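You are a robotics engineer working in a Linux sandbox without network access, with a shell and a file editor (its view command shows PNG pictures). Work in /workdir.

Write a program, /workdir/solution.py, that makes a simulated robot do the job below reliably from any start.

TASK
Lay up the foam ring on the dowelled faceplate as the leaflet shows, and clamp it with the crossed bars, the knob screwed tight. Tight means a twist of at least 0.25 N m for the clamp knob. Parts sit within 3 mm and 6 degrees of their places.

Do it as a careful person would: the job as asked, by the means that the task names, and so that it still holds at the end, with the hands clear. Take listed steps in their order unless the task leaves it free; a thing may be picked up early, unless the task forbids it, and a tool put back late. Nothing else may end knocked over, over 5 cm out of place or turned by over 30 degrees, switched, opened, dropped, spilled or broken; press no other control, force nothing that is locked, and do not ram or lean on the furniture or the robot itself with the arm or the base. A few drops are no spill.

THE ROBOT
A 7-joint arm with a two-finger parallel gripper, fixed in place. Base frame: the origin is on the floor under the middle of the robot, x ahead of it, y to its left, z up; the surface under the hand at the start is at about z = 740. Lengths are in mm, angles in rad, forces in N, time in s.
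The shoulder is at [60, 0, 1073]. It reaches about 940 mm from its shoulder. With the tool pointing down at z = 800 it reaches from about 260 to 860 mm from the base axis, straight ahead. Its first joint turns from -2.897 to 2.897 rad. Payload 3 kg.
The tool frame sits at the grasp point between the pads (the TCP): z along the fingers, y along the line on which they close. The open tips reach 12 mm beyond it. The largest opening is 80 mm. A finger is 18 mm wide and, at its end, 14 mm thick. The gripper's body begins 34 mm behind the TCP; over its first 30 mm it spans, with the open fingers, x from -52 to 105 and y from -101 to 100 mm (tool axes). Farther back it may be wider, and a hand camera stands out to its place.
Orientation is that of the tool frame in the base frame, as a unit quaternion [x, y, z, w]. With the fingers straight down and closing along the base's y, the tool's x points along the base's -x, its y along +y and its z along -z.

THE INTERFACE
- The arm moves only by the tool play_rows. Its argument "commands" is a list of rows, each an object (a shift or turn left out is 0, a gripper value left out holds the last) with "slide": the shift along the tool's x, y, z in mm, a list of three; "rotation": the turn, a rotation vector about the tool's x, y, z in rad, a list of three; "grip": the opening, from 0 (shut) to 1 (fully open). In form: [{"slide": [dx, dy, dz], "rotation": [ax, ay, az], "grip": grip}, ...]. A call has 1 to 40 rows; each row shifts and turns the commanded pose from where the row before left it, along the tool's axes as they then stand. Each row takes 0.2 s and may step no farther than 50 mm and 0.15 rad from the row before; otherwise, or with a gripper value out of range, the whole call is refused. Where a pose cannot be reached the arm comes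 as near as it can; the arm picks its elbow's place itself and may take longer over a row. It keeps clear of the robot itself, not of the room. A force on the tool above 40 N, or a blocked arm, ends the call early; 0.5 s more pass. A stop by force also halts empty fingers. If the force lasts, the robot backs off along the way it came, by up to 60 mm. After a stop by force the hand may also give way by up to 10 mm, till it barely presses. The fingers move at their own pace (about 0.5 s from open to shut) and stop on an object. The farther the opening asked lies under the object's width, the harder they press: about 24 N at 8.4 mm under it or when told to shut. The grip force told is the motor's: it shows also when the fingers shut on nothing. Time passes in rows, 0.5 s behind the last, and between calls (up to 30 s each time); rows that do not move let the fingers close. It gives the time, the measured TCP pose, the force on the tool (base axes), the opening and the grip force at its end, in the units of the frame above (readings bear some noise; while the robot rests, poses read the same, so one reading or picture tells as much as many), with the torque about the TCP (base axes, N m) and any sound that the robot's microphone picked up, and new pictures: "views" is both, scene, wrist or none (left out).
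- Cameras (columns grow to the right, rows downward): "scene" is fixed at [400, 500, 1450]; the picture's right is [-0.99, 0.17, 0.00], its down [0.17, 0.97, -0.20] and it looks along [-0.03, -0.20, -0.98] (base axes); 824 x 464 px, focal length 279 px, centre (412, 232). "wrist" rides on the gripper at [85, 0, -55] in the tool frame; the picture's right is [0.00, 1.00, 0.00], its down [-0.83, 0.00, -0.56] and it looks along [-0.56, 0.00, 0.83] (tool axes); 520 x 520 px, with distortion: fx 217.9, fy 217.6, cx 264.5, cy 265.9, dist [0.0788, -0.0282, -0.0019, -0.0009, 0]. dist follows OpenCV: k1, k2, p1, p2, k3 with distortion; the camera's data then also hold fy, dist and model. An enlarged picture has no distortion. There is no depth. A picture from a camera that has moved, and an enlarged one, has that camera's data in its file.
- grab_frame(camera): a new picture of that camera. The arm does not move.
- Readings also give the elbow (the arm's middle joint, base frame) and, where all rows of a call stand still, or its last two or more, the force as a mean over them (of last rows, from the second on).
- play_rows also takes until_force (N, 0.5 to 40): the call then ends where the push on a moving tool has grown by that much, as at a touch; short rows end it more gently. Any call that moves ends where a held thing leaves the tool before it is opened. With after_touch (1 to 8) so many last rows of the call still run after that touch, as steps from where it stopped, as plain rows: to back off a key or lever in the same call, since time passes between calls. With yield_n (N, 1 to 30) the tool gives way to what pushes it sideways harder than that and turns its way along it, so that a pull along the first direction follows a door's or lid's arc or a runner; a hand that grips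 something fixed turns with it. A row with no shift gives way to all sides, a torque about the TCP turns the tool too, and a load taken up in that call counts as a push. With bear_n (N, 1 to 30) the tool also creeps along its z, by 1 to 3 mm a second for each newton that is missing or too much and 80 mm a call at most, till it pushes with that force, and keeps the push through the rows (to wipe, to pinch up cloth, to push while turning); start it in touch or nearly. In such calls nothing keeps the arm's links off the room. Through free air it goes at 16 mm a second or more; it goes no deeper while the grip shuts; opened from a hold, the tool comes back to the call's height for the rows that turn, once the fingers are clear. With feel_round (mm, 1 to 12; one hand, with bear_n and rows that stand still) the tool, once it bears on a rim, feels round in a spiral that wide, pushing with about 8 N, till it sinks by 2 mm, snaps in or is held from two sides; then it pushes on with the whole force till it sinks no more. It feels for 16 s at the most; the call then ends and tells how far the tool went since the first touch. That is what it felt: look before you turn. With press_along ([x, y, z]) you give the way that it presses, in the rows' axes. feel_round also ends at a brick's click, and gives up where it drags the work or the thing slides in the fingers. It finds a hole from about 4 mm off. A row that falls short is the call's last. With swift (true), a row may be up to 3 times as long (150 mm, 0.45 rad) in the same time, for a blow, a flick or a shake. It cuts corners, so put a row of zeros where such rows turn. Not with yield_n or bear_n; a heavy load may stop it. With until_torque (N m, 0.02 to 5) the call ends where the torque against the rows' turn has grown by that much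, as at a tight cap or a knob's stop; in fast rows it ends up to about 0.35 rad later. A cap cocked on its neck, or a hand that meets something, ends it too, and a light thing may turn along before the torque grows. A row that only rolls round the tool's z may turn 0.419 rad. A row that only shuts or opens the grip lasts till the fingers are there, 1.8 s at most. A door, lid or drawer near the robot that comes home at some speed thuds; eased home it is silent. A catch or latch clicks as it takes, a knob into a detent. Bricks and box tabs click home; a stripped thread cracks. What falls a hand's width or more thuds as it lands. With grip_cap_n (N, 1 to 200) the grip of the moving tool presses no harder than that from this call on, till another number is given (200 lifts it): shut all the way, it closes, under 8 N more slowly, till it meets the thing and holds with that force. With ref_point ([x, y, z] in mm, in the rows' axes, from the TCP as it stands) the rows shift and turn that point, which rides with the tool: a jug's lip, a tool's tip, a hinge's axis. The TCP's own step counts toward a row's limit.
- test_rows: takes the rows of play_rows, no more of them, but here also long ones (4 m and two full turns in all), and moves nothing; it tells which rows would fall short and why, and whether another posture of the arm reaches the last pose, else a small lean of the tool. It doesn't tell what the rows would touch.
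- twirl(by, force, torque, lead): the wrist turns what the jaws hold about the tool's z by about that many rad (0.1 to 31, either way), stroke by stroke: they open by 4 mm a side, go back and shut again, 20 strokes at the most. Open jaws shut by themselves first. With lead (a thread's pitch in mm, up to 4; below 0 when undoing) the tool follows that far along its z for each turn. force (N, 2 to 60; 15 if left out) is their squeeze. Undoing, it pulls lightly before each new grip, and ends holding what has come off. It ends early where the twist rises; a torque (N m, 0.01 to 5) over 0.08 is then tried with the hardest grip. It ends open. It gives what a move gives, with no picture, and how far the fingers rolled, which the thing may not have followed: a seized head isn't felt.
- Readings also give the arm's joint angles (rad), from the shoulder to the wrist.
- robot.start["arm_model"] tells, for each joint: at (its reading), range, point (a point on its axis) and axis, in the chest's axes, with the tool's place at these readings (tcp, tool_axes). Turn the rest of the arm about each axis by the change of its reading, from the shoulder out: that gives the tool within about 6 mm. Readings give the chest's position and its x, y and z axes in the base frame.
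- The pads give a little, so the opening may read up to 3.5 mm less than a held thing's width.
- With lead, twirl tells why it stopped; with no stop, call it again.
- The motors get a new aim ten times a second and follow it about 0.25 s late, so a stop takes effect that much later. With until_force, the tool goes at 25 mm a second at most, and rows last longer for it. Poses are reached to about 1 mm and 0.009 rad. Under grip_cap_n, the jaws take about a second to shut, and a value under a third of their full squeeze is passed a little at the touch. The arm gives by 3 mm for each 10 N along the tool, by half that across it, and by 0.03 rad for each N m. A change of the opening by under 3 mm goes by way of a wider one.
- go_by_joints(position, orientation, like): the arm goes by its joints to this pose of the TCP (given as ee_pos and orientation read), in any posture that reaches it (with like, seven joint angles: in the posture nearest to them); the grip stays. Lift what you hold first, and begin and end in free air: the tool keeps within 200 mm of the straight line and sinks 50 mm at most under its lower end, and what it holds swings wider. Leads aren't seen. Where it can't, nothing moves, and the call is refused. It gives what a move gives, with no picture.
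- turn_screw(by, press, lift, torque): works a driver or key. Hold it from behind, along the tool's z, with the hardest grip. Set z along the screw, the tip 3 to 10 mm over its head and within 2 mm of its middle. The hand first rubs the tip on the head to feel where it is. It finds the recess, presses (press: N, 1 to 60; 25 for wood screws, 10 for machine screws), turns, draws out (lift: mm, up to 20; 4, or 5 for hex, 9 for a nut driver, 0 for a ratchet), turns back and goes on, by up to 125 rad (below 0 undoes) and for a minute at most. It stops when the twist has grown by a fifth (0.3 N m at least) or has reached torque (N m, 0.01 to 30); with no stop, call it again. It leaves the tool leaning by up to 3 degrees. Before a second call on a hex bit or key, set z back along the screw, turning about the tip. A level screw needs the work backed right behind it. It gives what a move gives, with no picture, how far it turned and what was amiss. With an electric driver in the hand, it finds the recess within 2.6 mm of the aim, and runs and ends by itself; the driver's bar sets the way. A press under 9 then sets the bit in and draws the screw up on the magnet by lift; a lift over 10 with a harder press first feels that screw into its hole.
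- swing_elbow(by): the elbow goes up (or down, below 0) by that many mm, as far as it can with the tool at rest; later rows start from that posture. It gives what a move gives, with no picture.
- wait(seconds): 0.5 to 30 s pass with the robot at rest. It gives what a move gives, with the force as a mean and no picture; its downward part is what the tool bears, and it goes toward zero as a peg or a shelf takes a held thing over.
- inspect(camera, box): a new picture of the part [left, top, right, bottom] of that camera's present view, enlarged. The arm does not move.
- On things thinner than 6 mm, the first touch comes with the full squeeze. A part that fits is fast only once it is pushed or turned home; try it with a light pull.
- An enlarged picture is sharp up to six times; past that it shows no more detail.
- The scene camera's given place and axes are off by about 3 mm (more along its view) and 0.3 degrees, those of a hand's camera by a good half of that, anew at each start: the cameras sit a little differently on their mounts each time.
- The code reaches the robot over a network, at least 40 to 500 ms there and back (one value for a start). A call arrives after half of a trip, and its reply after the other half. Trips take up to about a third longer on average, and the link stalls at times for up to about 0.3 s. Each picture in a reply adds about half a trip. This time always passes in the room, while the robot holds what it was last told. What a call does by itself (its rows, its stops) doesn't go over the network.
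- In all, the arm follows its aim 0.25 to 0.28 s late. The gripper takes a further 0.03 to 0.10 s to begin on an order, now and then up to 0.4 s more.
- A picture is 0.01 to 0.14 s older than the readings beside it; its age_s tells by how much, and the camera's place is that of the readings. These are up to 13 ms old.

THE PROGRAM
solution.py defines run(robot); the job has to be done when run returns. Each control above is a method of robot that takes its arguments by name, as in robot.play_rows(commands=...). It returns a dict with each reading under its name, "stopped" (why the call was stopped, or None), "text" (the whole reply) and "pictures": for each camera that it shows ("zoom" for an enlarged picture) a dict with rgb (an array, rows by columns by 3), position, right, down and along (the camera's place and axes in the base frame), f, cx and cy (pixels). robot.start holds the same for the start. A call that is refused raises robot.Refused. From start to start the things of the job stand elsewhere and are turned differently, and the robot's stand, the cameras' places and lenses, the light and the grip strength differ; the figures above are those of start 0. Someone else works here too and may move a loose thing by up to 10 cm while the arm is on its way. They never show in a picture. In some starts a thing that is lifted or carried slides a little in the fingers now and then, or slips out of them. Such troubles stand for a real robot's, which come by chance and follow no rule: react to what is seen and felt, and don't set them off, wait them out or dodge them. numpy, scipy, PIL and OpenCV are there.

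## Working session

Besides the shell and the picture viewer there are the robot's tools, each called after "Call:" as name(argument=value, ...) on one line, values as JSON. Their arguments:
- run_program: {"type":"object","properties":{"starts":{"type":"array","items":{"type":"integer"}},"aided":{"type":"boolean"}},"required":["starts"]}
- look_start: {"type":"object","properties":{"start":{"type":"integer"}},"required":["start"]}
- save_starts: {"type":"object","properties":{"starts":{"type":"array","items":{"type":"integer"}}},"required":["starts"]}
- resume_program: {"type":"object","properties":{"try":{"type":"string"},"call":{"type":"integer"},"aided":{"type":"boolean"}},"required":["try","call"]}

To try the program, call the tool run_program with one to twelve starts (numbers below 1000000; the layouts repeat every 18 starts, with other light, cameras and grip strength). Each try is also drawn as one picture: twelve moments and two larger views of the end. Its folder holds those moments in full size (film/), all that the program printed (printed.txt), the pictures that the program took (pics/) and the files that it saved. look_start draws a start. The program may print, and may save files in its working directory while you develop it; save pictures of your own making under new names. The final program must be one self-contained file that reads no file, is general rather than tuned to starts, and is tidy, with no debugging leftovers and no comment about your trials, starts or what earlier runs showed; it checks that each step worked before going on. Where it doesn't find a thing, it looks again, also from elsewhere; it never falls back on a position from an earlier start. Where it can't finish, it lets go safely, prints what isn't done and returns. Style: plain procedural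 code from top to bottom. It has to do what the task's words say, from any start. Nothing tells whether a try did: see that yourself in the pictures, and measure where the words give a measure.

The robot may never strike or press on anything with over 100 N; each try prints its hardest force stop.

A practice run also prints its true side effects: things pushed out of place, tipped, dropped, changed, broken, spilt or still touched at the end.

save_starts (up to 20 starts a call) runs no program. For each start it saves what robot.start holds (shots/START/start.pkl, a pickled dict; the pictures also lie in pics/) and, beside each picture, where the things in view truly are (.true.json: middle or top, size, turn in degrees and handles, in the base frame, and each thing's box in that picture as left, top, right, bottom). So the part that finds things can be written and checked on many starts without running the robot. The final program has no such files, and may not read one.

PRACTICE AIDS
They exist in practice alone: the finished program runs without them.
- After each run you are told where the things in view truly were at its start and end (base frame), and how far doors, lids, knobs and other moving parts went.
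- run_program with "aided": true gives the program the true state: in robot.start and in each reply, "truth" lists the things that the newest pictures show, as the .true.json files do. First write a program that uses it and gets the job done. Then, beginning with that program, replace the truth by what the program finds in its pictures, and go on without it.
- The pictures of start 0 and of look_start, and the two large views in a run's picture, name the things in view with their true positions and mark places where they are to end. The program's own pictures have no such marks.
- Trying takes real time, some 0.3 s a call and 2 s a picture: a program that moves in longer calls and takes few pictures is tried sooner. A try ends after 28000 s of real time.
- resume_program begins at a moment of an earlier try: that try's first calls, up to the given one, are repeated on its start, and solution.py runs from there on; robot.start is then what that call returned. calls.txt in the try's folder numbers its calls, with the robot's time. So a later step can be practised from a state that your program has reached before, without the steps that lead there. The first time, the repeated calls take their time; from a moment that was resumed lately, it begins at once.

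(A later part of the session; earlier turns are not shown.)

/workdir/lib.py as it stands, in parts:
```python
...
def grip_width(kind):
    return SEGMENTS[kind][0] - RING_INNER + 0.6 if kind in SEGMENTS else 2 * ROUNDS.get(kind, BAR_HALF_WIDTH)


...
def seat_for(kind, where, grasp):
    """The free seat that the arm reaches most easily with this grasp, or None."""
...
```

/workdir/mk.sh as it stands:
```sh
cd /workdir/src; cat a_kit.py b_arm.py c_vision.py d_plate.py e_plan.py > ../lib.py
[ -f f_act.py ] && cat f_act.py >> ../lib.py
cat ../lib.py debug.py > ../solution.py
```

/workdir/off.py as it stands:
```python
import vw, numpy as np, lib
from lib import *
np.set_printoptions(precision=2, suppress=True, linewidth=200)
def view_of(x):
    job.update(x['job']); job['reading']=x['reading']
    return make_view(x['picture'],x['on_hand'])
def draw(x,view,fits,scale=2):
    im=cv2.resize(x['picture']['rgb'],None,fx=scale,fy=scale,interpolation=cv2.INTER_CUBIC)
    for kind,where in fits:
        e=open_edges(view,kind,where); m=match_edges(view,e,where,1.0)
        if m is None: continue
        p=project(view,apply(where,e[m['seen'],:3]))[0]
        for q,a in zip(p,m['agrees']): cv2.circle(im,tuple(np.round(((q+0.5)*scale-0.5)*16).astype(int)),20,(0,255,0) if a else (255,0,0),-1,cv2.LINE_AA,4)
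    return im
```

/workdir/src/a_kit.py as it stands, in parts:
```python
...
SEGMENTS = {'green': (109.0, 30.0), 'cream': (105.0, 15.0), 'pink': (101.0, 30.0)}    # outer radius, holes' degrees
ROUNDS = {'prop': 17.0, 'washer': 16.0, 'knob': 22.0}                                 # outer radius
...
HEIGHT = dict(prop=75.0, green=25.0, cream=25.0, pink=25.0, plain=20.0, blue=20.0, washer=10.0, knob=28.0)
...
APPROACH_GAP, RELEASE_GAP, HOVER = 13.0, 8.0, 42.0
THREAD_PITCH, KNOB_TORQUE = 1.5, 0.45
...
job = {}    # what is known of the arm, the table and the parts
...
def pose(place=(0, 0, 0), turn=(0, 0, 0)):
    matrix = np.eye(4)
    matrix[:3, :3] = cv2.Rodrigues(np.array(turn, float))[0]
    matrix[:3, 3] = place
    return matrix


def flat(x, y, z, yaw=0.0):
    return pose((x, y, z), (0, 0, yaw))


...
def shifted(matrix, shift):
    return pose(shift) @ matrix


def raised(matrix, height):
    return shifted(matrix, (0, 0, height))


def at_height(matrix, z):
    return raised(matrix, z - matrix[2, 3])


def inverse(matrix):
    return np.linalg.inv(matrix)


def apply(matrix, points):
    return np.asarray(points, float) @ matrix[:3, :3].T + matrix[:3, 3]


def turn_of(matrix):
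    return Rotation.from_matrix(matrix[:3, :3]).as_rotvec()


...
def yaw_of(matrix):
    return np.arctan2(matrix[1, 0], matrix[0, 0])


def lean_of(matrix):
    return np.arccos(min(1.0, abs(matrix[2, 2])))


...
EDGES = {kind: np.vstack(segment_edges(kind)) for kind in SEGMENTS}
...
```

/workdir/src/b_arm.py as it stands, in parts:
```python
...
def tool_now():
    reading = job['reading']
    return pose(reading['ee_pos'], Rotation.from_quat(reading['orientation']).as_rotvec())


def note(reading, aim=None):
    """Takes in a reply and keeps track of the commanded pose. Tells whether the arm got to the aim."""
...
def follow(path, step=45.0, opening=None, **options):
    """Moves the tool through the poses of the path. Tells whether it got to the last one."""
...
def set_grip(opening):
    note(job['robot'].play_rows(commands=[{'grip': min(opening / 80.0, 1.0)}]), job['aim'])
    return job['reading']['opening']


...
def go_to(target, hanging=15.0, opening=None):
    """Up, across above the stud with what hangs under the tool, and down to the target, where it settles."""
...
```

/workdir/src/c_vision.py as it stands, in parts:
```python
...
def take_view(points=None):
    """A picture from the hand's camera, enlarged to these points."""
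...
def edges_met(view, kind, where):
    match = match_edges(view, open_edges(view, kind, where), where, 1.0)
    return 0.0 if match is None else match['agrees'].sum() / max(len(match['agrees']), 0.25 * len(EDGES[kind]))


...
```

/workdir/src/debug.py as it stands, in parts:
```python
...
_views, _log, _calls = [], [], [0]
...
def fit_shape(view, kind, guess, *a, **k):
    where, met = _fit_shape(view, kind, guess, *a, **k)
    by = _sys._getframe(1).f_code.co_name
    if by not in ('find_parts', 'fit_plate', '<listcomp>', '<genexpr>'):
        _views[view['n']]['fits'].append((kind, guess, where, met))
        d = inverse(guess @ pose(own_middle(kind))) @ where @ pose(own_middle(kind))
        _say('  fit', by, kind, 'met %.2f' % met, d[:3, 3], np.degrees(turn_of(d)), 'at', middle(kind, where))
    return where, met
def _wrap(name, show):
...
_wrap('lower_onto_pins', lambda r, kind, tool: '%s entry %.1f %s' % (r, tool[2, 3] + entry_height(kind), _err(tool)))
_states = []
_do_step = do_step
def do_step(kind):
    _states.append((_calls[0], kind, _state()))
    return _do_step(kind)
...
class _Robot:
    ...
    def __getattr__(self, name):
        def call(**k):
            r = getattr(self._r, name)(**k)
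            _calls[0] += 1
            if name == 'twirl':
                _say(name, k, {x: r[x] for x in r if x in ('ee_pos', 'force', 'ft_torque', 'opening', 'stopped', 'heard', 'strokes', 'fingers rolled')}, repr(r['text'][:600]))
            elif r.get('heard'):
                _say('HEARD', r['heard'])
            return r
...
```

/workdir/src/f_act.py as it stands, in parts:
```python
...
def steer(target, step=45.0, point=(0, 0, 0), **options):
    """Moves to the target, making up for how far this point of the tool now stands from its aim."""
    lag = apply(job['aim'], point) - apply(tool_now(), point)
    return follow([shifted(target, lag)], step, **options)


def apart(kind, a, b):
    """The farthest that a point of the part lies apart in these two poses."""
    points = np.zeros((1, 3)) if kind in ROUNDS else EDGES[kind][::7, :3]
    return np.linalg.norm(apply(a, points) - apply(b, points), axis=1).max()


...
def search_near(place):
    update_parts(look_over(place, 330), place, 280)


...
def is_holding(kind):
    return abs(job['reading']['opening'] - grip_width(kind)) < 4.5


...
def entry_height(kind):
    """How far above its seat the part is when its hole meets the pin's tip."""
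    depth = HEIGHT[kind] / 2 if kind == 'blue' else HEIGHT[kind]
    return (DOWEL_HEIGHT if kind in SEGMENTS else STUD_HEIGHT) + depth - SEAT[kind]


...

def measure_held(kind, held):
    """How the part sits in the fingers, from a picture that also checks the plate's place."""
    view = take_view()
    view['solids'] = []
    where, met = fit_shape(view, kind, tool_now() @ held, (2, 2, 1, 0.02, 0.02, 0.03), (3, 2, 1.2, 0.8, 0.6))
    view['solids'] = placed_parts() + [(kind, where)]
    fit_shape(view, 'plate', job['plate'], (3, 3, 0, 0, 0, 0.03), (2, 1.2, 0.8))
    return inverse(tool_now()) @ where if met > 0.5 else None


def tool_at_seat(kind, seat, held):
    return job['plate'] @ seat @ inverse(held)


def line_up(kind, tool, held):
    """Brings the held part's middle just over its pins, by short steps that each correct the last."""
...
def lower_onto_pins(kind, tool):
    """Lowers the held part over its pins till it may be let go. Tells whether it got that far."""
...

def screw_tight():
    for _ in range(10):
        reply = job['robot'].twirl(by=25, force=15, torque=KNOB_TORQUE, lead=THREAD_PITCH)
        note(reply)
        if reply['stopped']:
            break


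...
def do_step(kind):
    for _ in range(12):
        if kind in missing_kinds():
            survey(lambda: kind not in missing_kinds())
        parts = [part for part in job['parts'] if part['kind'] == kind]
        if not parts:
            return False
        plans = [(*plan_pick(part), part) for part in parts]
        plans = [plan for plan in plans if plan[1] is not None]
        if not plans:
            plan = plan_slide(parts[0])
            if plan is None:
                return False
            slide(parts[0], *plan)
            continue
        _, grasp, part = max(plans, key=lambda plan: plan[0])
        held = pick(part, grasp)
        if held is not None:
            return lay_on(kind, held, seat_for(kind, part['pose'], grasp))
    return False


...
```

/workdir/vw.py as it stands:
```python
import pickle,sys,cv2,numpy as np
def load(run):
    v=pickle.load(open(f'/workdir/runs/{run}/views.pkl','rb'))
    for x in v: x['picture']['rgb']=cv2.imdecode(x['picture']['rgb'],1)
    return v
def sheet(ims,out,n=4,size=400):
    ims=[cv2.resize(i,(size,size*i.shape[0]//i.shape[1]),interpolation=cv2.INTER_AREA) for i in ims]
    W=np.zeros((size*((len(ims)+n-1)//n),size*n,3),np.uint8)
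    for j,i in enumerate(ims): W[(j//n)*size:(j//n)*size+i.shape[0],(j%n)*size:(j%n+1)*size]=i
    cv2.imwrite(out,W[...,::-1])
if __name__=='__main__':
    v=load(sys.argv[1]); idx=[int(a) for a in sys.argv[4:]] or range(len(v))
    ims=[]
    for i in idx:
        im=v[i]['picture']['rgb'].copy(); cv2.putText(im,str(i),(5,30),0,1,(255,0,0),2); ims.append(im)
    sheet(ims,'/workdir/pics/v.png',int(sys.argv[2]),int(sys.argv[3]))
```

View /workdir/runs/012_start14/film.png

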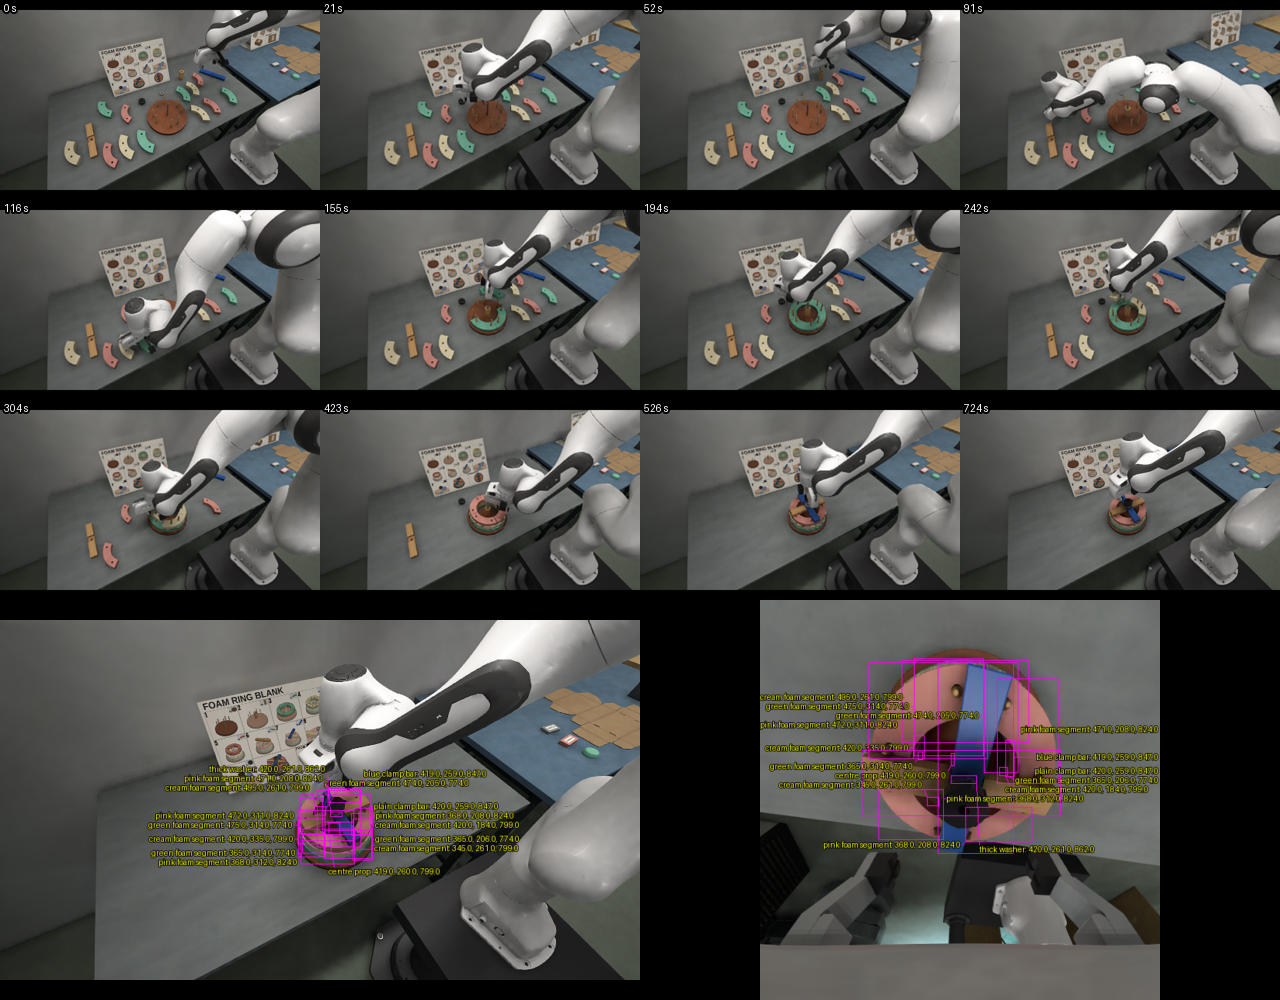

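```bash
cd /workdir; cat > show.py <<'E'
import sys
from off import *
V=vw.load(sys.argv[1]); ims=[]
for i in map(int,sys.argv[4:]):
    x=V[i]; v=view_of(x); v['solids']=[]
    im=draw(x,v,[(f[0],f[2]) for f in x['fits'] if f[0]!='plate']); cv2.putText(im,str(i),(5,50),0,2,(255,0,0),3); ims.append(im)
vw.sheet(ims,'/workdir/pics/v.png',int(sys.argv[2]),int(sys.argv[3]))
E
python3 show.py 012_start0 3 520 22 23 20; sed -n 94,100p runs/012_start0/calls.txt
```

```text
94 177.9 s play_rows
95 180.2 s play_rows
96 181.8 s play_rows
97 183.5 s play_rows
98 189.5 s play_rows
99 189.7 s inspect
```

View /workdir/pics/v.png

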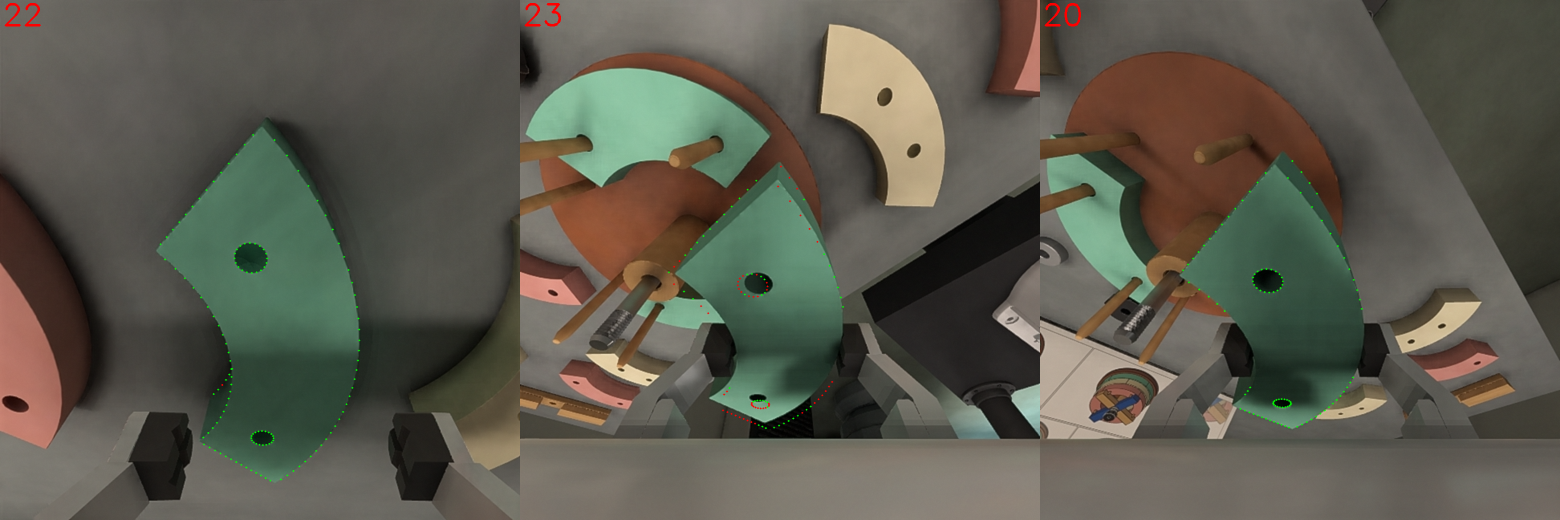

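```bash
cd /workdir; python3 - <<'E'
s=open('src/f_act.py').read()
a=s.index('def measure_held'); b=s.index('def tool_at_seat')
s=s[:a]+'''def slid_poses(kind, held):
    """The poses that the part may have slid to between the pads."""
    for along, down, pitch in itertools.product(range(-16, 17, 4), (-4, 0, 4, 8, 12), (0, -0.1, 0.1, -0.22, 0.22)):
        if kind in SEGMENTS:
            yield pose((0, 0, down), (0, pitch, 0)) @ held @ flat(0, 0, 0, along / 85)
        else:
            yield pose((along, 0, down), (0, pitch, 0)) @ held


def fit_held(view, kind, held):
    """How the part sits in the fingers, or None if the picture doesn't show it there."""
    tool, view = tool_now(), dict(view, solids=[])
    leeway, spans = (2, 2, 1, 0.02, 0.02, 0.03), (3, 2, 1.2, 0.8, 0.6)
    where, met = fit_shape(view, kind, tool @ held, leeway, spans)
    if met < 0.8 or apart(kind, where, tool @ held) > 4:
        rough = [fit_shape(view, kind, tool @ slid, (3, 3, 3, 0.05, 0.05, 0.05), (3, 1.5)) for slid in slid_poses(kind, held)]
        for guess, _ in sorted(rough, key=lambda fit: -fit[1])[:8]:
            other, other_met = fit_shape(view, kind, guess, leeway, spans[1:])
            if other_met > met + 0.02:
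                where, met = other, other_met
    return inverse(tool) @ where if met > 0.6 else None


def plate_in_place(view):
    """Tells whether the picture shows the plate where it is held to be, and follows a slight shift."""
    where, met = fit_shape(view, 'plate', job['plate'], (3, 3, 0, 0, 0, 0.03), (3, 2, 1.2, 0.8))
    if met > 0.55 and apart('plate', where, job['plate']) > 1.2:
        job['plate'] = where
    return met > 0.4


'''+s[b:]
a=s.index('def screw_tight'); b=s.index('def do_step')
s=s[:a]+'''def screw_tight(tool):
    """Sets the knob on the thread and turns it till the twist rises. Tells whether it then stands on the washer."""
    follow([raised(job['aim'], -14)], 1.0, until_force=3)
    if tool_now()[2, 3] > tool[2, 3] + entry_height('knob') - 2:
        return False
    for _ in range(6):
        reply = job['robot'].twirl(by=25, force=15, torque=KNOB_TORQUE, lead=THREAD_PITCH)
        note(reply)
        if reply['stopped']:
            break
    return True


def sits_well(kind, held):
    """Tells whether the part is held so that it can be laid on, and the knob so that it can be turned."""
    if kind == 'knob':
        return np.linalg.norm(apply(held, (0, 0, -14))[:2]) < 2.0 and lean_of(held) < 0.04
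    return True


def bring_onto_pins(kind, held, seat):
    """Carries the held part to its seat. Gives how it is held, and whether it is on its pins, ready to be let go."""
    for nudge in ((0, 0), (0, 0), (0.9, 0), (-0.9, 0), (0, 0.9), (0, -0.9)):
        above = raised(tool_at_seat(kind, seat, held), entry_height(kind) + (16 if kind in SEGMENTS else 26))
        if not go_to(above, hanging=HEIGHT[kind]) or not is_holding(kind):
            break
        view = take_view()
        measured = fit_held(view, kind, held)
        if measured is None:
            break
        moved, held = apart(kind, measured, held), measured
        view['solids'].append((kind, tool_now() @ held))
        if not plate_in_place(view) or not sits_well(kind, held):
            break
        if moved > 5:
            continue
        tool = shifted(tool_at_seat(kind, seat, held), (*nudge, 0))
        if line_up(kind, tool, held) and (screw_tight(tool) if kind == 'knob' else lower_onto_pins(kind, tool)):
            return held, True
        follow([at_height(job['aim'], above[2, 3])], 10.0)
    return held, False


def let_go(kind):
    set_grip(grip_width(kind) + RELEASE_GAP)
    follow([raised(job['aim'], 20)], 10.0)
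    follow([raised(job['aim'], 45)] * 3)


def put_back(part, held):
    """Sets the held part down where it was taken from."""
    kind, tool = part['kind'], part['pose'] @ inverse(held)
    go_to(raised(tool, HOVER), hanging=HEIGHT[kind])
    steer(raised(tool, 8), 4.0, until_force=4) and steer(raised(tool, -3), 1.0, until_force=3)
    let_go(kind)


def is_seated(kind, seat):
    view = take_view()
    plate_in_place(dict(view, solids=view['solids'] + [(kind, job['plate'] @ seat)]))
    where, met = fit_shape(view, kind, job['plate'] @ seat, (0.7, 0.7, 2, 0.015, 0.015, 0.015), (3, 2, 1.2, 0.8))
    return met > 0.55 and apart(kind, where, job['plate'] @ seat) < 4.5


def lay_on(part, held, seat):
    """Lays the held part on its seat. Tells whether it sits there."""
    kind = part['kind']
    held, on_pins = bring_onto_pins(kind, held, seat)
    if on_pins:
        let_go(kind)
        return is_seated(kind, seat)
    if is_holding(kind):
        put_back(part, held)
    place = tool_now()[:3, 3]
    set_grip(80)
    search_near(place)
    return False


'''+s[b:]
s=s.replace('''        if held is not None:
            return lay_on(kind, held, seat_for(kind, part['pose'], grasp))
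''','''        seat = seat_for(kind, part['pose'], grasp)
        if held is not None and lay_on(part, held, seat):
            job['placed'].append((kind, seat))
            return True
''')
s=s.replace("    points = np.zeros((1, 3)) if kind in ROUNDS else EDGES[kind][::7, :3]","    points = np.array([(0, 0, 0), (0, 0, -HEIGHT[kind])]) if kind in ROUNDS else EDGES[kind][::7, :3]")
open('src/f_act.py','w').write(s)
s=open('src/debug.py').read()
s=s.replace("if by not in ('find_parts', 'fit_plate', '<listcomp>', '<genexpr>'):","if by not in ('find_parts', 'fit_plate', '<listcomp>', '<genexpr>') and not (by == 'fit_held' and len(a[1]) < 5):")
s=s.replace("_states = []","""def _held(r, view, kind, held):
    if r is None: return 'NONE'
    _views[view['n']]['held'] = (kind, held, r)
    d = r @ inverse(held)
    if apart(kind, r, held) > 3:
        _views[view['n']]['fits'] = [(kind, None, tool_now() @ r, 0)]
        return 'SLID %s shift %s turn %s met %.2f' % (kind, d[:3, 3], np.degrees(turn_of(d)), edges_met(dict(view, solids=[]), kind, tool_now() @ r))
_wrap('fit_held', _held)
_wrap('is_seated', lambda r, *a: None if r else 'NOT SEATED')
_wrap('put_back', lambda r, *a: 'PUT BACK')
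_wrap('look_closely', lambda r, p: None if r else 'GONE ' + p['kind'])
_wrap('plate_in_place', lambda r, p: None if r else 'PLATE GONE')
_states = []""")
s=s.replace("repr(r['text'][:600]))","'')")
open('src/debug.py','w').write(s)
E
cat > ev.sh <<'E'
for d in "$@"; do echo "== $d $(tail -1 /workdir/runs/$d/printed.txt)"; grep -E "SLID|NONE|NOT SEATED|PUT BACK|GONE|SHORT|HEARD|slide |lower_onto_pins False|do_step .* False" /workdir/runs/$d/log.txt | grep -v "knob" | cut -c1-${W:-170} | head -${N:-14}; done
E
sh mk.sh; python3 - <<'E'
import sys,time; sys.path.insert(0,'/workdir')
from off import *
V=vw.load('012_start0'); x=V[23]; v=view_of(x); f=x['fits'][0]
held=inverse(tool_now())@f[1]; t=time.time(); r=fit_held(v,'green',held); d=r@inverse(held); print(time.time()-t, d[:3,3],np.degrees(turn_of(d)),edges_met(dict(v,solids=[]),'green',tool_now()@r))
E
```

```text
2.5185322761535645 [-2.74  0.88  4.69] [0.29 0.44 3.97] 1.0
```

Call:
run_program(starts=[0,1,2,3,4,5])

```text
start 0: the program ran to its end; ended at 843 s after 376 calls; force stops 0; side effects: none; picture: runs/013_start0/film.png
truly, at the start (base frame, mm): green foam segment middle [352.0, 443.0, 752.0], turned 0.0 degrees; green foam segment middle [553.0, 540.0, 752.0], turned -1.0 degrees; green foam segment middle [310.0, -194.0, 752.0], turned 85.0 degrees; green foam segment middle [538.0, 75.0, 752.0], turned -179.0 degrees; cream foam segment middle [350.0, 530.0, 752.0], turned 2.0 degrees; cream foam segment middle [559.0, 643.0, 752.0], turned -13.0 degrees; cream foam segment middle [361.0, 90.0, 752.0], turned 179.0 degrees; cream foam segment middle [535.0, -10.0, 752.0], turned 179.0 degrees; pink foam segment middle [367.0, 639.0, 752.0], turned -17.0 degrees;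 pink foam segment middle [530.0, 436.0, 752.0], turned 3.0 degrees; pink foam segment middle [369.0, -9.0, 752.0], turned 176.0 degrees; pink foam segment middle [449.0, -88.0, 752.0], turned 178.0 degrees; centre prop middle [673.0, 355.0, 777.0], turned -169.0 degrees; plain clamp bar middle [414.0, 787.0, 750.0], turned -176.0 degrees; blue clamp bar middle [573.0, -245.0, 750.0], turned -82.0 degrees; thick washer middle [584.0, 148.0, 745.0], turned -115.0 degrees
truly, at the end (base frame, mm): green foam segment middle [365.0, 314.0, 774.0], turned 45.0 degrees; green foam segment middle [366.0, 205.0, 774.0], turned 135.0 degrees; green foam segment middle [474.0, 314.0, 774.0], turned -45.0 degrees; green foam segment middle [475.0, 206.0, 774.0], turned -135.0 degrees; cream foam segment middle [420.0, 185.0, 799.0], turned -180.0 degrees; cream foam segment middle [345.0, 260.0, 799.0], turned 90.0 degrees; cream foam segment middle [420.0, 335.0, 799.0], turned 0.0 degrees; cream foam segment middle [495.0, 260.0, 799.0], turned -90.0 degrees; pink foam segment middle [472.0, 312.0, 824.0], turned -45.0 degrees; pink foam segment middle [368.0, 208.0, 824.0], turned 135.0 degrees; pink foam segment middle [368.0, 312.0, 824.0], turned 45.0 degrees; pink foam segment middle [472.0, 208.0, 824.0], turned -135.0 degrees; plain clamp bar middle [420.0, 259.0, 847.0], turned 90.0 degrees; blue clamp bar middle [419.0, 260.0, 847.0], turned -180.0 degrees; thick washer middle [420.0, 259.0, 862.0], turned -162.0 degrees; clamp knob middle [420.0, 260.0, 881.0], turned -47.0 degrees
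cpu 34 views 69 placed 17

start 1: the program ran to its end; ended at 311 s after 149 calls; force stops 0; side effects: none; picture: runs/013_start1/film.png
truly, at the start (base frame, mm): green foam segment middle [172.0, 521.0, 752.0], turned 57.0 degrees; green foam segment middle [265.0, 745.0, 752.0], turned 41.0 degrees; green foam segment middle [573.0, 154.0, 752.0], turned -138.0 degrees; green foam segment middle [581.0, 401.0, 752.0], turned -136.0 degrees; cream foam segment middle [120.0, 608.0, 752.0], turned 44.0 degrees; cream foam segment middle [148.0, 790.0, 752.0], turned -112.0 degrees; cream foam segment middle [445.0, 279.0, 752.0], turned -144.0 degrees; cream foam segment middle [684.0, 342.0, 752.0], turned 74.0 degrees; pink foam segment middle [27.0, 639.0, 752.0], turned 50.0 degrees; pink foam segment middle [323.0, 658.0, 752.0], turned 48.0 degrees; pink foam segment middle [495.0, 198.0, 752.0], turned -135.0 degrees; pink foam segment middle [797.0, 113.0, 752.0], turned 43.0 degrees; centre prop middle [494.0, 632.0, 777.0], turned 64.0 degrees; plain clamp bar middle [-75.0, 762.0, 750.0], turned -71.0 degrees; blue clamp bar middle [682.0, 152.0, 750.0], turned 45.0 degrees; thick washer middle [449.0, 581.0, 745.0], turned -96.0 degrees
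truly, at the end (base frame, mm): green foam segment middle [361.0, 369.0, 774.0], turned 180.0 degrees; green foam segment middle [284.0, 446.0, 774.0], turned 90.0 degrees; green foam segment middle [437.0, 445.0, 774.0], turned -90.0 degrees; green foam segment middle [361.0, 522.0, 794.0], turned 0.0 degrees; cream foam segment middle [120.0, 608.0, 752.0], turned 44.0 degrees; cream foam segment middle [148.0, 790.0, 752.0], turned -112.0 degrees; cream foam segment middle [445.0, 279.0, 752.0], turned -144.0 degrees; cream foam segment middle [684.0, 342.0, 752.0], turned 74.0 degrees; pink foam segment middle [27.0, 639.0, 752.0], turned 50.0 degrees; pink foam segment middle [323.0, 658.0, 752.0], turned 48.0 degrees; pink foam segment middle [495.0, 198.0, 752.0], turned -135.0 degrees; pink foam segment middle [797.0, 113.0, 752.0], turned 43.0 degrees; centre prop middle [361.0, 445.0, 799.0], turned 154.0 degrees; plain clamp bar middle [-75.0, 762.0, 750.0], turned -71.0 degrees; blue clamp bar middle [682.0, 152.0, 750.0], turned 45.0 degrees; clamp knob middle [572.0, 543.0, 754.0], turned 21.0 degrees
Not done: green, cream, cream, cream, cream, pink, pink, pink, pink, plain, blue, washer, knob
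cpu 52 views 39 placed 4

start 2: the program ran to its end; ended at 531 s after 261 calls; force stops 0; side effects: none; picture: runs/013_start2/film.png
truly, at the start (base frame, mm): green foam segment middle [598.0, 43.0, 752.0], turned -47.0 degrees; green foam segment middle [800.0, -58.0, 752.0], turned -46.0 degrees; green foam segment middle [234.0, -383.0, 752.0], turned 134.0 degrees; green foam segment middle [454.0, -353.0, 752.0], turned 134.0 degrees; cream foam segment middle [655.0, 124.0, 752.0], turned -44.0 degrees; cream foam segment middle [846.0, 30.0, 752.0], turned 140.0 degrees; cream foam segment middle [340.0, -222.0, 752.0], turned 132.0 degrees; cream foam segment middle [397.0, -418.0, 752.0], turned 135.0 degrees; pink foam segment middle [884.0, 257.0, 752.0], turned 140.0 degrees; pink foam segment middle [729.0, -126.0, 752.0], turned -47.0 degrees; pink foam segment middle [277.0, -288.0, 752.0], turned 136.0 degrees; pink foam segment middle [341.0, -621.0, 752.0], turned 19.0 degrees; centre prop middle [671.0, -287.0, 777.0], turned -141.0 degrees; plain clamp bar middle [842.0, 139.0, 750.0], turned -44.0 degrees; blue clamp bar middle [110.0, -474.0, 750.0], turned 95.0 degrees; thick washer middle [486.0, -531.0, 745.0], turned 17.0 degrees
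truly, at the end (base frame, mm): green foam segment middle [516.0, -226.0, 774.0], turned -180.0 degrees; green foam segment middle [439.0, -149.0, 774.0], turned 90.0 degrees; green foam segment middle [593.0, -149.0, 774.0], turned -90.0 degrees; green foam segment middle [517.0, -71.0, 774.0], turned 0.0 degrees; cream foam segment middle [570.0, -96.0, 799.0], turned -45.0 degrees; cream foam segment middle [463.0, -96.0, 800.0], turned 45.0 degrees; cream foam segment middle [569.0, -202.0, 799.0], turned -135.0 degrees; cream foam segment middle [463.0, -202.0, 821.0], turned 135.0 degrees; pink foam segment middle [884.0, 257.0, 752.0], turned 140.0 degrees; pink foam segment middle [729.0, -126.0, 752.0], turned -47.0 degrees; pink foam segment middle [277.0, -288.0, 752.0], turned 136.0 degrees; pink foam segment middle [341.0, -621.0, 752.0], turned 19.0 degrees; centre prop middle [515.0, -149.0, 799.0], turned -95.0 degrees; plain clamp bar middle [842.0, 139.0, 750.0], turned -44.0 degrees; blue clamp bar middle [110.0, -474.0, 750.0], turned 95.0 degrees; thick washer middle [486.0, -531.0, 745.0], turned 17.0 degrees
Not done: cream, pink, pink, pink, pink, plain, blue, washer, knob
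cpu 81 views 64 placed 8

start 3: the program ran to its end; ended at 620 s after 224 calls; force stops 0; side effects: none; picture: runs/013_start3/film.png
truly, at the start (base frame, mm): green foam segment middle [295.0, 503.0, 752.0], turned -2.0 degrees; green foam segment middle [480.0, 577.0, 752.0], turned 1.0 degrees; green foam segment middle [393.0, -212.0, 752.0], turned 155.0 degrees; green foam segment middle [519.0, 126.0, 752.0], turned 178.0 degrees; cream foam segment middle [292.0, 618.0, 752.0], turned -19.0 degrees; cream foam segment middle [485.0, 662.0, 752.0], turned -2.0 degrees; cream foam segment middle [315.0, 136.0, 752.0], turned -174.0 degrees; cream foam segment middle [525.0, 35.0, 752.0], turned 0.0 degrees; pink foam segment middle [343.0, 819.0, 752.0], turned 2.0 degrees; pink foam segment middle [496.0, 487.0, 752.0], turned -5.0 degrees; pink foam segment middle [308.0, 17.0, 752.0], turned 158.0 degrees; pink foam segment middle [537.0, -50.0, 752.0], turned -174.0 degrees; centre prop middle [605.0, 492.0, 777.0], turned -3.0 degrees; plain clamp bar middle [473.0, 727.0, 750.0], turned -1.0 degrees; blue clamp bar middle [336.0, -113.0, 750.0], turned 0.0 degrees; thick washer middle [575.0, 381.0, 745.0], turned -171.0 degrees
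truly, at the end (base frame, mm): green foam segment middle [315.0, 364.0, 774.0], turned 45.0 degrees; green foam segment middle [424.0, 256.0, 808.0], turned -135.0 degrees; green foam segment middle [316.0, 255.0, 774.0], turned 135.0 degrees; cream foam segment middle [315.0, 136.0, 752.0], turned -174.0 degrees; cream foam segment middle [525.0, 35.0, 752.0], turned 0.0 degrees; pink foam segment middle [308.0, 17.0, 752.0], turned 158.0 degrees; pink foam segment middle [537.0, -50.0, 752.0], turned -174.0 degrees; centre prop middle [370.0, 311.0, 799.0], turned 87.0 degrees; blue clamp bar middle [336.0, -113.0, 750.0], turned 0.0 degrees
Not done: green, green, cream, cream, cream, cream, pink, pink, pink, pink, plain, blue, washer, knob
cpu 159 views 78 placed 3

start 4: the program ran to its end; ended at 823 s after 415 calls; force stops 0; side effects: none; picture: runs/013_start4/film.png
truly, at the start (base frame, mm): green foam segment middle [399.0, 451.0, 752.0], turned -3.0 degrees; green foam segment middle [650.0, 545.0, 752.0], turned 13.0 degrees; green foam segment middle [400.0, -94.0, 752.0], turned -179.0 degrees; green foam segment middle [590.0, 42.0, 752.0], turned 178.0 degrees; cream foam segment middle [417.0, 538.0, 752.0], turned 0.0 degrees; cream foam segment middle [656.0, 651.0, 752.0], turned -4.0 degrees; cream foam segment middle [392.0, 83.0, 752.0], turned 178.0 degrees; cream foam segment middle [589.0, -41.0, 752.0], turned 178.0 degrees; pink foam segment middle [455.0, 636.0, 752.0], turned 5.0 degrees; pink foam segment middle [585.0, 433.0, 752.0], turned 3.0 degrees; pink foam segment middle [415.0, -13.0, 752.0], turned -177.0 degrees; pink foam segment middle [595.0, -172.0, 752.0], turned -95.0 degrees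; centre prop middle [661.0, 237.0, 777.0], turned -92.0 degrees; plain clamp bar middle [421.0, 726.0, 750.0], turned -166.0 degrees; blue clamp bar middle [425.0, -240.0, 750.0], turned 75.0 degrees; thick washer middle [712.0, 93.0, 745.0], turned -18.0 degrees
truly, at the end (base frame, mm): green foam segment middle [416.0, 206.0, 774.0], turned 135.0 degrees; green foam segment middle [415.0, 314.0, 774.0], turned 45.0 degrees; green foam segment middle [524.0, 205.0, 774.0], turned -135.0 degrees; green foam segment middle [525.0, 314.0, 774.0], turned -45.0 degrees; cream foam segment middle [470.0, 184.0, 799.0], turned 180.0 degrees; cream foam segment middle [545.0, 259.0, 799.0], turned -90.0 degrees; cream foam segment middle [396.0, 261.0, 799.0], turned 90.0 degrees; cream foam segment middle [470.0, 335.0, 799.0], turned -1.0 degrees; pink foam segment middle [419.0, 208.0, 824.0], turned 135.0 degrees; pink foam segment middle [419.0, 312.0, 824.0], turned 45.0 degrees; pink foam segment middle [521.0, 209.0, 824.0], turned -134.0 degrees; pink foam segment middle [522.0, 312.0, 824.0], turned -45.0 degrees; centre prop middle [469.0, 260.0, 799.0], turned -47.0 degrees; plain clamp bar middle [470.0, 260.0, 847.0], turned 90.0 degrees; blue clamp bar middle [469.0, 260.0, 847.0], turned -1.0 degrees; thick washer middle [470.0, 259.0, 862.0], turned 73.0 degrees
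cpu 32 views 69 placed 17

start 5: the program ran to its end; ended at 250 s after 67 calls; force stops 0; side effects: none; picture: runs/013_start5/film.png
truly, at the start (base frame, mm): green foam segment middle [413.0, 376.0, 752.0], turned 0.0 degrees; green foam segment middle [594.0, 497.0, 752.0], turned 0.0 degrees; green foam segment middle [479.0, -168.0, 752.0], turned 15.0 degrees; green foam segment middle [591.0, 24.0, 752.0], turned 180.0 degrees; cream foam segment middle [402.0, 491.0, 752.0], turned -174.0 degrees; cream foam segment middle [653.0, 588.0, 752.0], turned 6.0 degrees; cream foam segment middle [395.0, 29.0, 752.0], turned 179.0 degrees; cream foam segment middle [588.0, -65.0, 752.0], turned 177.0 degrees; pink foam segment middle [460.0, 727.0, 752.0], turned -161.0 degrees; pink foam segment middle [582.0, 401.0, 752.0], turned -3.0 degrees; pink foam segment middle [415.0, -59.0, 752.0], turned 175.0 degrees; pink foam segment middle [755.0, -73.0, 752.0], turned 17.0 degrees; centre prop middle [703.0, 213.0, 777.0], turned 162.0 degrees; plain clamp bar middle [419.0, 633.0, 750.0], turned 4.0 degrees; blue clamp bar middle [528.0, -285.0, 750.0], turned 163.0 degrees; thick washer middle [711.0, 105.0, 745.0], turned -112.0 degrees
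truly, at the end (base frame, mm): green foam segment middle [413.0, 376.0, 752.0], turned 0.0 degrees; green foam segment middle [594.0, 497.0, 752.0], turned 0.0 degrees; green foam segment middle [479.0, -168.0, 752.0], turned 15.0 degrees; green foam segment middle [591.0, 24.0, 752.0], turned 180.0 degrees; cream foam segment middle [402.0, 491.0, 752.0], turned -174.0 degrees; cream foam segment middle [653.0, 588.0, 752.0], turned 6.0 degrees; cream foam segment middle [395.0, 29.0, 752.0], turned 179.0 degrees; cream foam segment middle [588.0, -65.0, 752.0], turned 177.0 degrees; pink foam segment middle [460.0, 727.0, 752.0], turned -161.0 degrees; pink foam segment middle [582.0, 401.0, 752.0], turned -3.0 degrees; pink foam segment middle [415.0, -59.0, 752.0], turned 175.0 degrees; pink foam segment middle [755.0, -73.0, 752.0], turned 17.0 degrees; centre prop middle [703.0, 213.0, 777.0], turned 162.0 degrees; plain clamp bar middle [419.0, 633.0, 750.0], turned 4.0 degrees; blue clamp bar middle [528.0, -285.0, 750.0], turned 163.0 degrees; thick washer middle [711.0, 105.0, 745.0], turned -112.0 degrees
Not done: prop, green, green, green, green, cream, cream, cream, cream, pink, pink, pink, pink, plain, blue, washer, knob
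cpu 73 views 34 placed 0
```

```bash
cd /workdir; N=9 W=150 bash ev.sh 013_start{0,1,2,3,4,5}; grep -v "VIEW" runs/013_start5/log.txt | head -8 | cut -c1-150
```

```text
== 013_start0 cpu 34 views 69 placed 17
  44  103.0 look_closely GONE green
 205  383.6 fit_held SLID pink shift [-3.51 -0.43  4.71] turn [0.21 0.36 4.06] met 1.00
 281  515.0 follow SHORT z 774.8 err [1.04 0.22 6.58] rot [ 6.62 -0.27 -1.97] F [-0.3, -0.8, -0.2] | stopped in row 7: the force on the tool changed b
 286  526.9 slide plain [-26.79 -64.67   0.  ] lean 0.40
 294  546.1 fit_held SLID plain shift [ 0.41 -0.89  0.84] turn [-0.21 -3.07 -0.09] met 1.00
 339  625.6 follow SHORT z 896.6 err [-0.2   0.73  3.99] rot [-2.21  5.78  3.58] F [0.3, 0.6, 1.2] | stopped in row 7: the force on the tool changed b
 361  661.9 follow SHORT z 904.4 err [-0.35  0.39  9.65] rot [ 3.98 -2.46  0.38] F [-1.5, -0.3, 0.0] | stopped in row 6: the force on the tool changed
 369  673.0 follow SHORT z 898.4 err [-0.3   0.59  3.82] rot [-2.59 -2.35  0.35] F [-0.6, 0.8, 0.2] | stopped in row 12: the force on the tool changed
== 013_start1 cpu 52 views 39 placed 4
 122  215.3 is_seated NOT SEATED
 149  311.1 do_step green False ==========
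== 013_start2 cpu 81 views 64 placed 8
 189  321.7 is_seated NOT SEATED
 261  530.6 do_step cream False ==========
== 013_start3 cpu 159 views 78 placed 3
  79  159.9 is_seated NOT SEATED
 105  257.0 follow SHORT z 971.9 err [-8.   -1.33  1.65] rot [ 1.39 -3.24 -6.61] F [0.4, -0.5, 0.1] | t: 257.0
 107  267.1 follow SHORT z 800.3 err [ 4.35  1.43 -3.95] rot [-3.94  4.06 -1.51] F [0.5, -1.0, -0.1] | t: 267.1
 127  336.7 follow SHORT z 972.4 err [ 3.18 -2.49  2.15] rot [-0.57 -1.03 -4.16] F [0.6, 0.6, 0.2] | t: 336.7
 129  343.8 follow SHORT z 967.1 err [-2.99  1.63 -3.15] rot [ 4.84 -2.71  1.28] F [0.2, -0.2, 0.5] | t: 343.8
 178  493.7 follow SHORT z 972.1 err [-4.   -0.93  1.85] rot [-4.84  3.11 -5.73] F [0.1, -0.3, 0.4] | t: 493.7
 197  526.1 is_seated NOT SEATED
 224  619.5 do_step green False ==========
== 013_start4 cpu 32 views 69 placed 17
 179  287.6 look_closely GONE cream
 199  322.2 follow SHORT z 917.0 err [-4.39 -0.72  1.29] rot [-1.99  0.76 -9.49] F [0.2, 0.0, -0.4] | t: 322.2
 205  334.6 follow SHORT z 780.2 err [0.47 0.67 4.52] rot [ 1.28 -1.91 -1.12] F [-0.7, 0.4, 1.4] | stopped in row 8: the force on the tool changed by 
 210  347.1 slide cream [-70.71 -70.71   0.  ] lean 0.60
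 319  524.5 fit_held SLID plain shift [12.06 -0.82  0.63] turn [-0.26 -0.22 -0.08] met 0.99
 365  598.0 follow SHORT z 895.4 err [0.61 0.04 3.53] rot [ 2.79  3.37 -4.84] F [-0.2, 0.8, -0.4] | stopped in row 7: the force on the tool changed by
 366  599.2 follow SHORT z 895.3 err [-0.1  -0.1  23.89] rot [-1.42 -1.41  0.01] F [-0.5, -0.5, 0.1] | stopped in row 3: the force on the tool changed
 366  599.2 lower_onto_pins False entry 897.4 z 895.3 err [ 0.38 -0.77 25.39] rot [ 1.37  1.96 -4.83] F [-0.5, -0.5, 0.1]
 378  611.3 follow SHORT z 895.6 err [0.22 0.28 3.94] rot [-2.05  1.4   0.78] F [0.8, 0.2, -0.2] | stopped in row 6: the force on the tool changed by 
== 013_start5 cpu 73 views 34 placed 0
  67  248.9 do_step prop False ==========
  15   31.6 calibrate met 0.95 plate [470.11 210.55 761.41] yaw 0.00 mount [-0.83  1.1   4.82] [0.93 2.23 0.71]
  17   39.7 update_parts missing ['prop', 'cream', 'pink', 'plain', 'blue', 'washer', 'knob'] n 9
  19   47.8 update_parts missing ['prop', 'pink', 'blue', 'washer', 'knob'] n 12
  21   58.0 update_parts missing ['prop', 'pink', 'washer', 'knob'] n 13
  23   67.0 update_parts missing ['prop', 'pink', 'washer', 'knob'] n 13
  25   72.7 update_parts missing ['prop', 'pink', 'washer', 'knob'] n 13
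  27   80.2 update_parts missing ['prop', 'pink', 'washer', 'knob'] n 13
  29   89.0 update_parts missing ['prop', 'pink', 'washer', 'knob'] n 13
```

```bash
cd /workdir; for r in 1 2 3; do grep -B9 -m1 "NOT SEATED" runs/013_start$r/log.txt | grep -v steer | cut -c1-170; done; python3 - <<'E'
import vw,re
ims=[]
for r in (1,2,3):
    V=vw.load(f'013_start{r}'); L=open(f'runs/013_start{r}/log.txt').read()
    for m in re.finditer(r'VIEW (\d+) is_seated\n[^\n]*\n[^\n]*\n[^\n]*NOT SEATED',L): ims.append(V[int(m[1])]['picture']['rgb'])
V=vw.load('013_start5'); ims+=[V[8]['picture']['rgb'],V[11]['picture']['rgb']]
vw.sheet(ims,'pics/v.png',3,500)
E
```

```text
 113  203.4   fit plate_in_place plate met 0.80 [ 0.3  -0.12  0.  ] [0.   0.   0.16] at [360.41 445.49 761.72]
 118  211.9 lower_onto_pins True entry 875.1 z 852.6 err [-0.22 -0.45 67.51] rot [-2.64  1.05  8.12] F [-0.3, -0.2, -0.8]
 119  213.0 set_grip 54.5 -> 54.8
 122  215.3 VIEW 25 is_seated
 122  215.3   fit plate_in_place plate met 0.84 [-0.13 -0.08  0.  ] [ 0.    0.   -0.05] at [360.08 445.21 761.72]
 122  215.3   fit is_seated green met 0.33 [ 0.11 -0.27  0.53] [ 0.55 -0.15  0.13] at [360.32 524.63 787.25]
 122  215.3 is_seated NOT SEATED
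 180  309.8   fit plate_in_place plate met 0.91 [ 0.01 -0.08  0.  ] [0.   0.   0.03] at [ 516.5  -149.07  761.77]
 185  318.1 lower_onto_pins True entry 874.7 z 853.4 err [-0.2   0.57 43.66] rot [ 3.26 -2.82 -0.33] F [-0.7, -0.6, -0.5]
 186  319.4 set_grip 50.5 -> 50.4
 189  321.7 VIEW 34 is_seated
 189  321.7   fit plate_in_place plate met 0.93 [ 0.16 -0.03  0.  ] [ 0.    0.   -0.05] at [ 516.64 -149.15  761.77]
 189  321.7   fit is_seated cream met 0.36 [-0.15  1.28 -1.39] [ 0.51 -1.09  0.89] at [ 462.92 -204.52  810.37]
 189  321.7 is_seated NOT SEATED
  75  156.2 lower_onto_pins True entry 873.8 z 852.5 err [ 0.26  0.26 68.71] rot [ 0.03  2.37 -6.55] F [0.0, 0.7, -1.2]
  76  157.3 set_grip 54.5 -> 54.6
  79  159.9 VIEW 19 is_seated
  79  159.9   fit plate_in_place plate met 0.89 [0.14 0.06 0.  ] [ 0.    0.   -0.04] at [369.8  309.47 761.25]
  79  159.9   fit is_seated green met 0.68 [0.52 0.37 5.21] [0.21 1.11 0.54] at [426.25 253.31 791.46]
  79  159.9 is_seated NOT SEATED
```

View /workdir/pics/v.png

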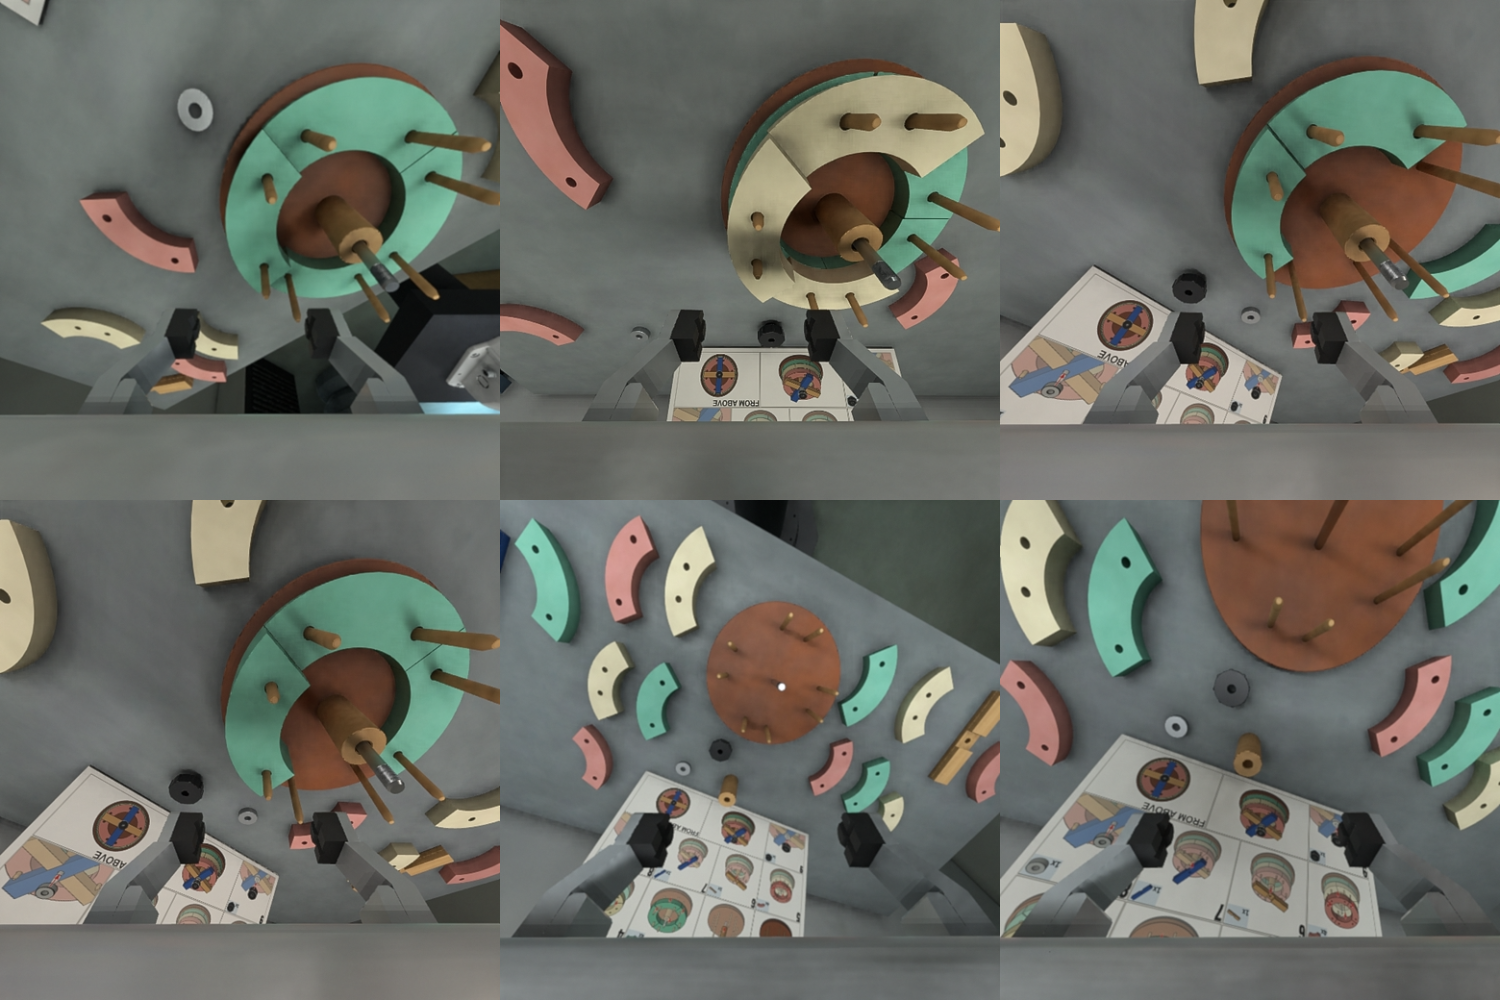

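```bash
cd /workdir; awk '$1>=100 && $1<=112' runs/013_start3/log.txt | cut -c1-200; grep -A14 -m1 "199  322.2 follow SHORT" runs/013_start4/log.txt | cut -c1-200; python3 - <<'E'
from off import *
for r in (0,1,2,3,4,5):
    V=vw.load(f'013_start{r}'); j=V[12]['job']; print(r,(inverse(j['plate'])@j['leaflet'])[:3,3], np.degrees(yaw_of(j['plate'])), j['grey'])
V=vw.load('013_start5'); ims=[]
for i in (8,11):
    v=view_of(V[i]); c=v['log']-job['grey']
    ims+= [np.clip(128+200*c,0,255).astype(np.uint8), np.dstack([255*((c.mean(2)>0.22)&(np.ptp(c,axis=2)<0.2))]*3).astype(np.uint8)]
vw.sheet(ims,'pics/v.png',4,380)
E
```

```text
 100  231.8 VIEW 29 look_over
 100  231.8 update_parts missing ['green'] n 14
 102  239.4 VIEW 30 look_over
 102  239.4 update_parts missing ['green'] n 14
 104  247.0 VIEW 31 look_over
 104  247.0 update_parts missing ['green'] n 14
 105  257.0 follow SHORT z 971.9 err [-8.   -1.33  1.65] rot [ 1.39 -3.24 -6.61] F [0.4, -0.5, 0.1] | t: 257.0
 106  257.0 VIEW 32 look_over
 106  257.0 update_parts missing ['green'] n 14
 107  267.1 follow SHORT z 800.3 err [ 4.35  1.43 -3.95] rot [-3.94  4.06 -1.51] F [0.5, -1.0, -0.1] | t: 267.1
 107  267.1 pick green False lean 0.00 turn -1.17 r 563
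 110  272.0 VIEW 33 look_over
 110  272.0 update_parts missing ['green'] n 14
 112  279.1 VIEW 34 look_over
 112  279.1 update_parts missing ['green'] n 14
 199  322.2 follow SHORT z 917.0 err [-4.39 -0.72  1.29] rot [-1.99  0.76 -9.49] F [0.2, 0.0, -0.4] | t: 322.2
ee_pos: [434.4, 183.7, 917.0]
orientation: [0.975, -0.221, 0.001, 0.002]
force: [0.2, 0.0, -0.4]
mean force: [-0.8, -0.28, 0.91]
ft_torque: [-0.01, 0.01, -0.03]
opening: 50.3
grip_force: 0.0

 200  322.2 VIEW 36 is_seated
 200  322.2   fit plate_in_place plate met 0.94 [-0.16 -0.14  0.  ] [0.   0.   0.05] at [470.28 259.51 761.54]
 200  322.2   fit is_seated cream met 0.94 [ 0.77 -0.15  0.77] [ 0.6  -0.49 -0.18] at [470.3  181.56 812.32]
 200  322.2 do_step cream True ==========
 203  329.5 VIEW 37 look_closely
 203  329.5   fit look_closely cream met 1.00 [-0.37  0.45  0.  ] [ 0.    0.   -0.09] at [656.31 653.14 765.54]
0 [304.   0. -21.] -0.037638821461032396 [4.74 4.71 4.66]
1 [344.  -0. -21.] 45.0437874269938 [4.71 4.76 4.72]
2 [296.  -0. -21.] -44.96531637929462 [4.58 4.62 4.57]
3 [292.   0. -21.] -0.015471345446184734 [4.6  4.62 4.6 ]
4 [298.   0. -21.] 0.015037545348542389 [4.62 4.58 4.47]
5 [140.   0. -21.] 0.0023024572687178196 [4.5  4.55 4.56]
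```

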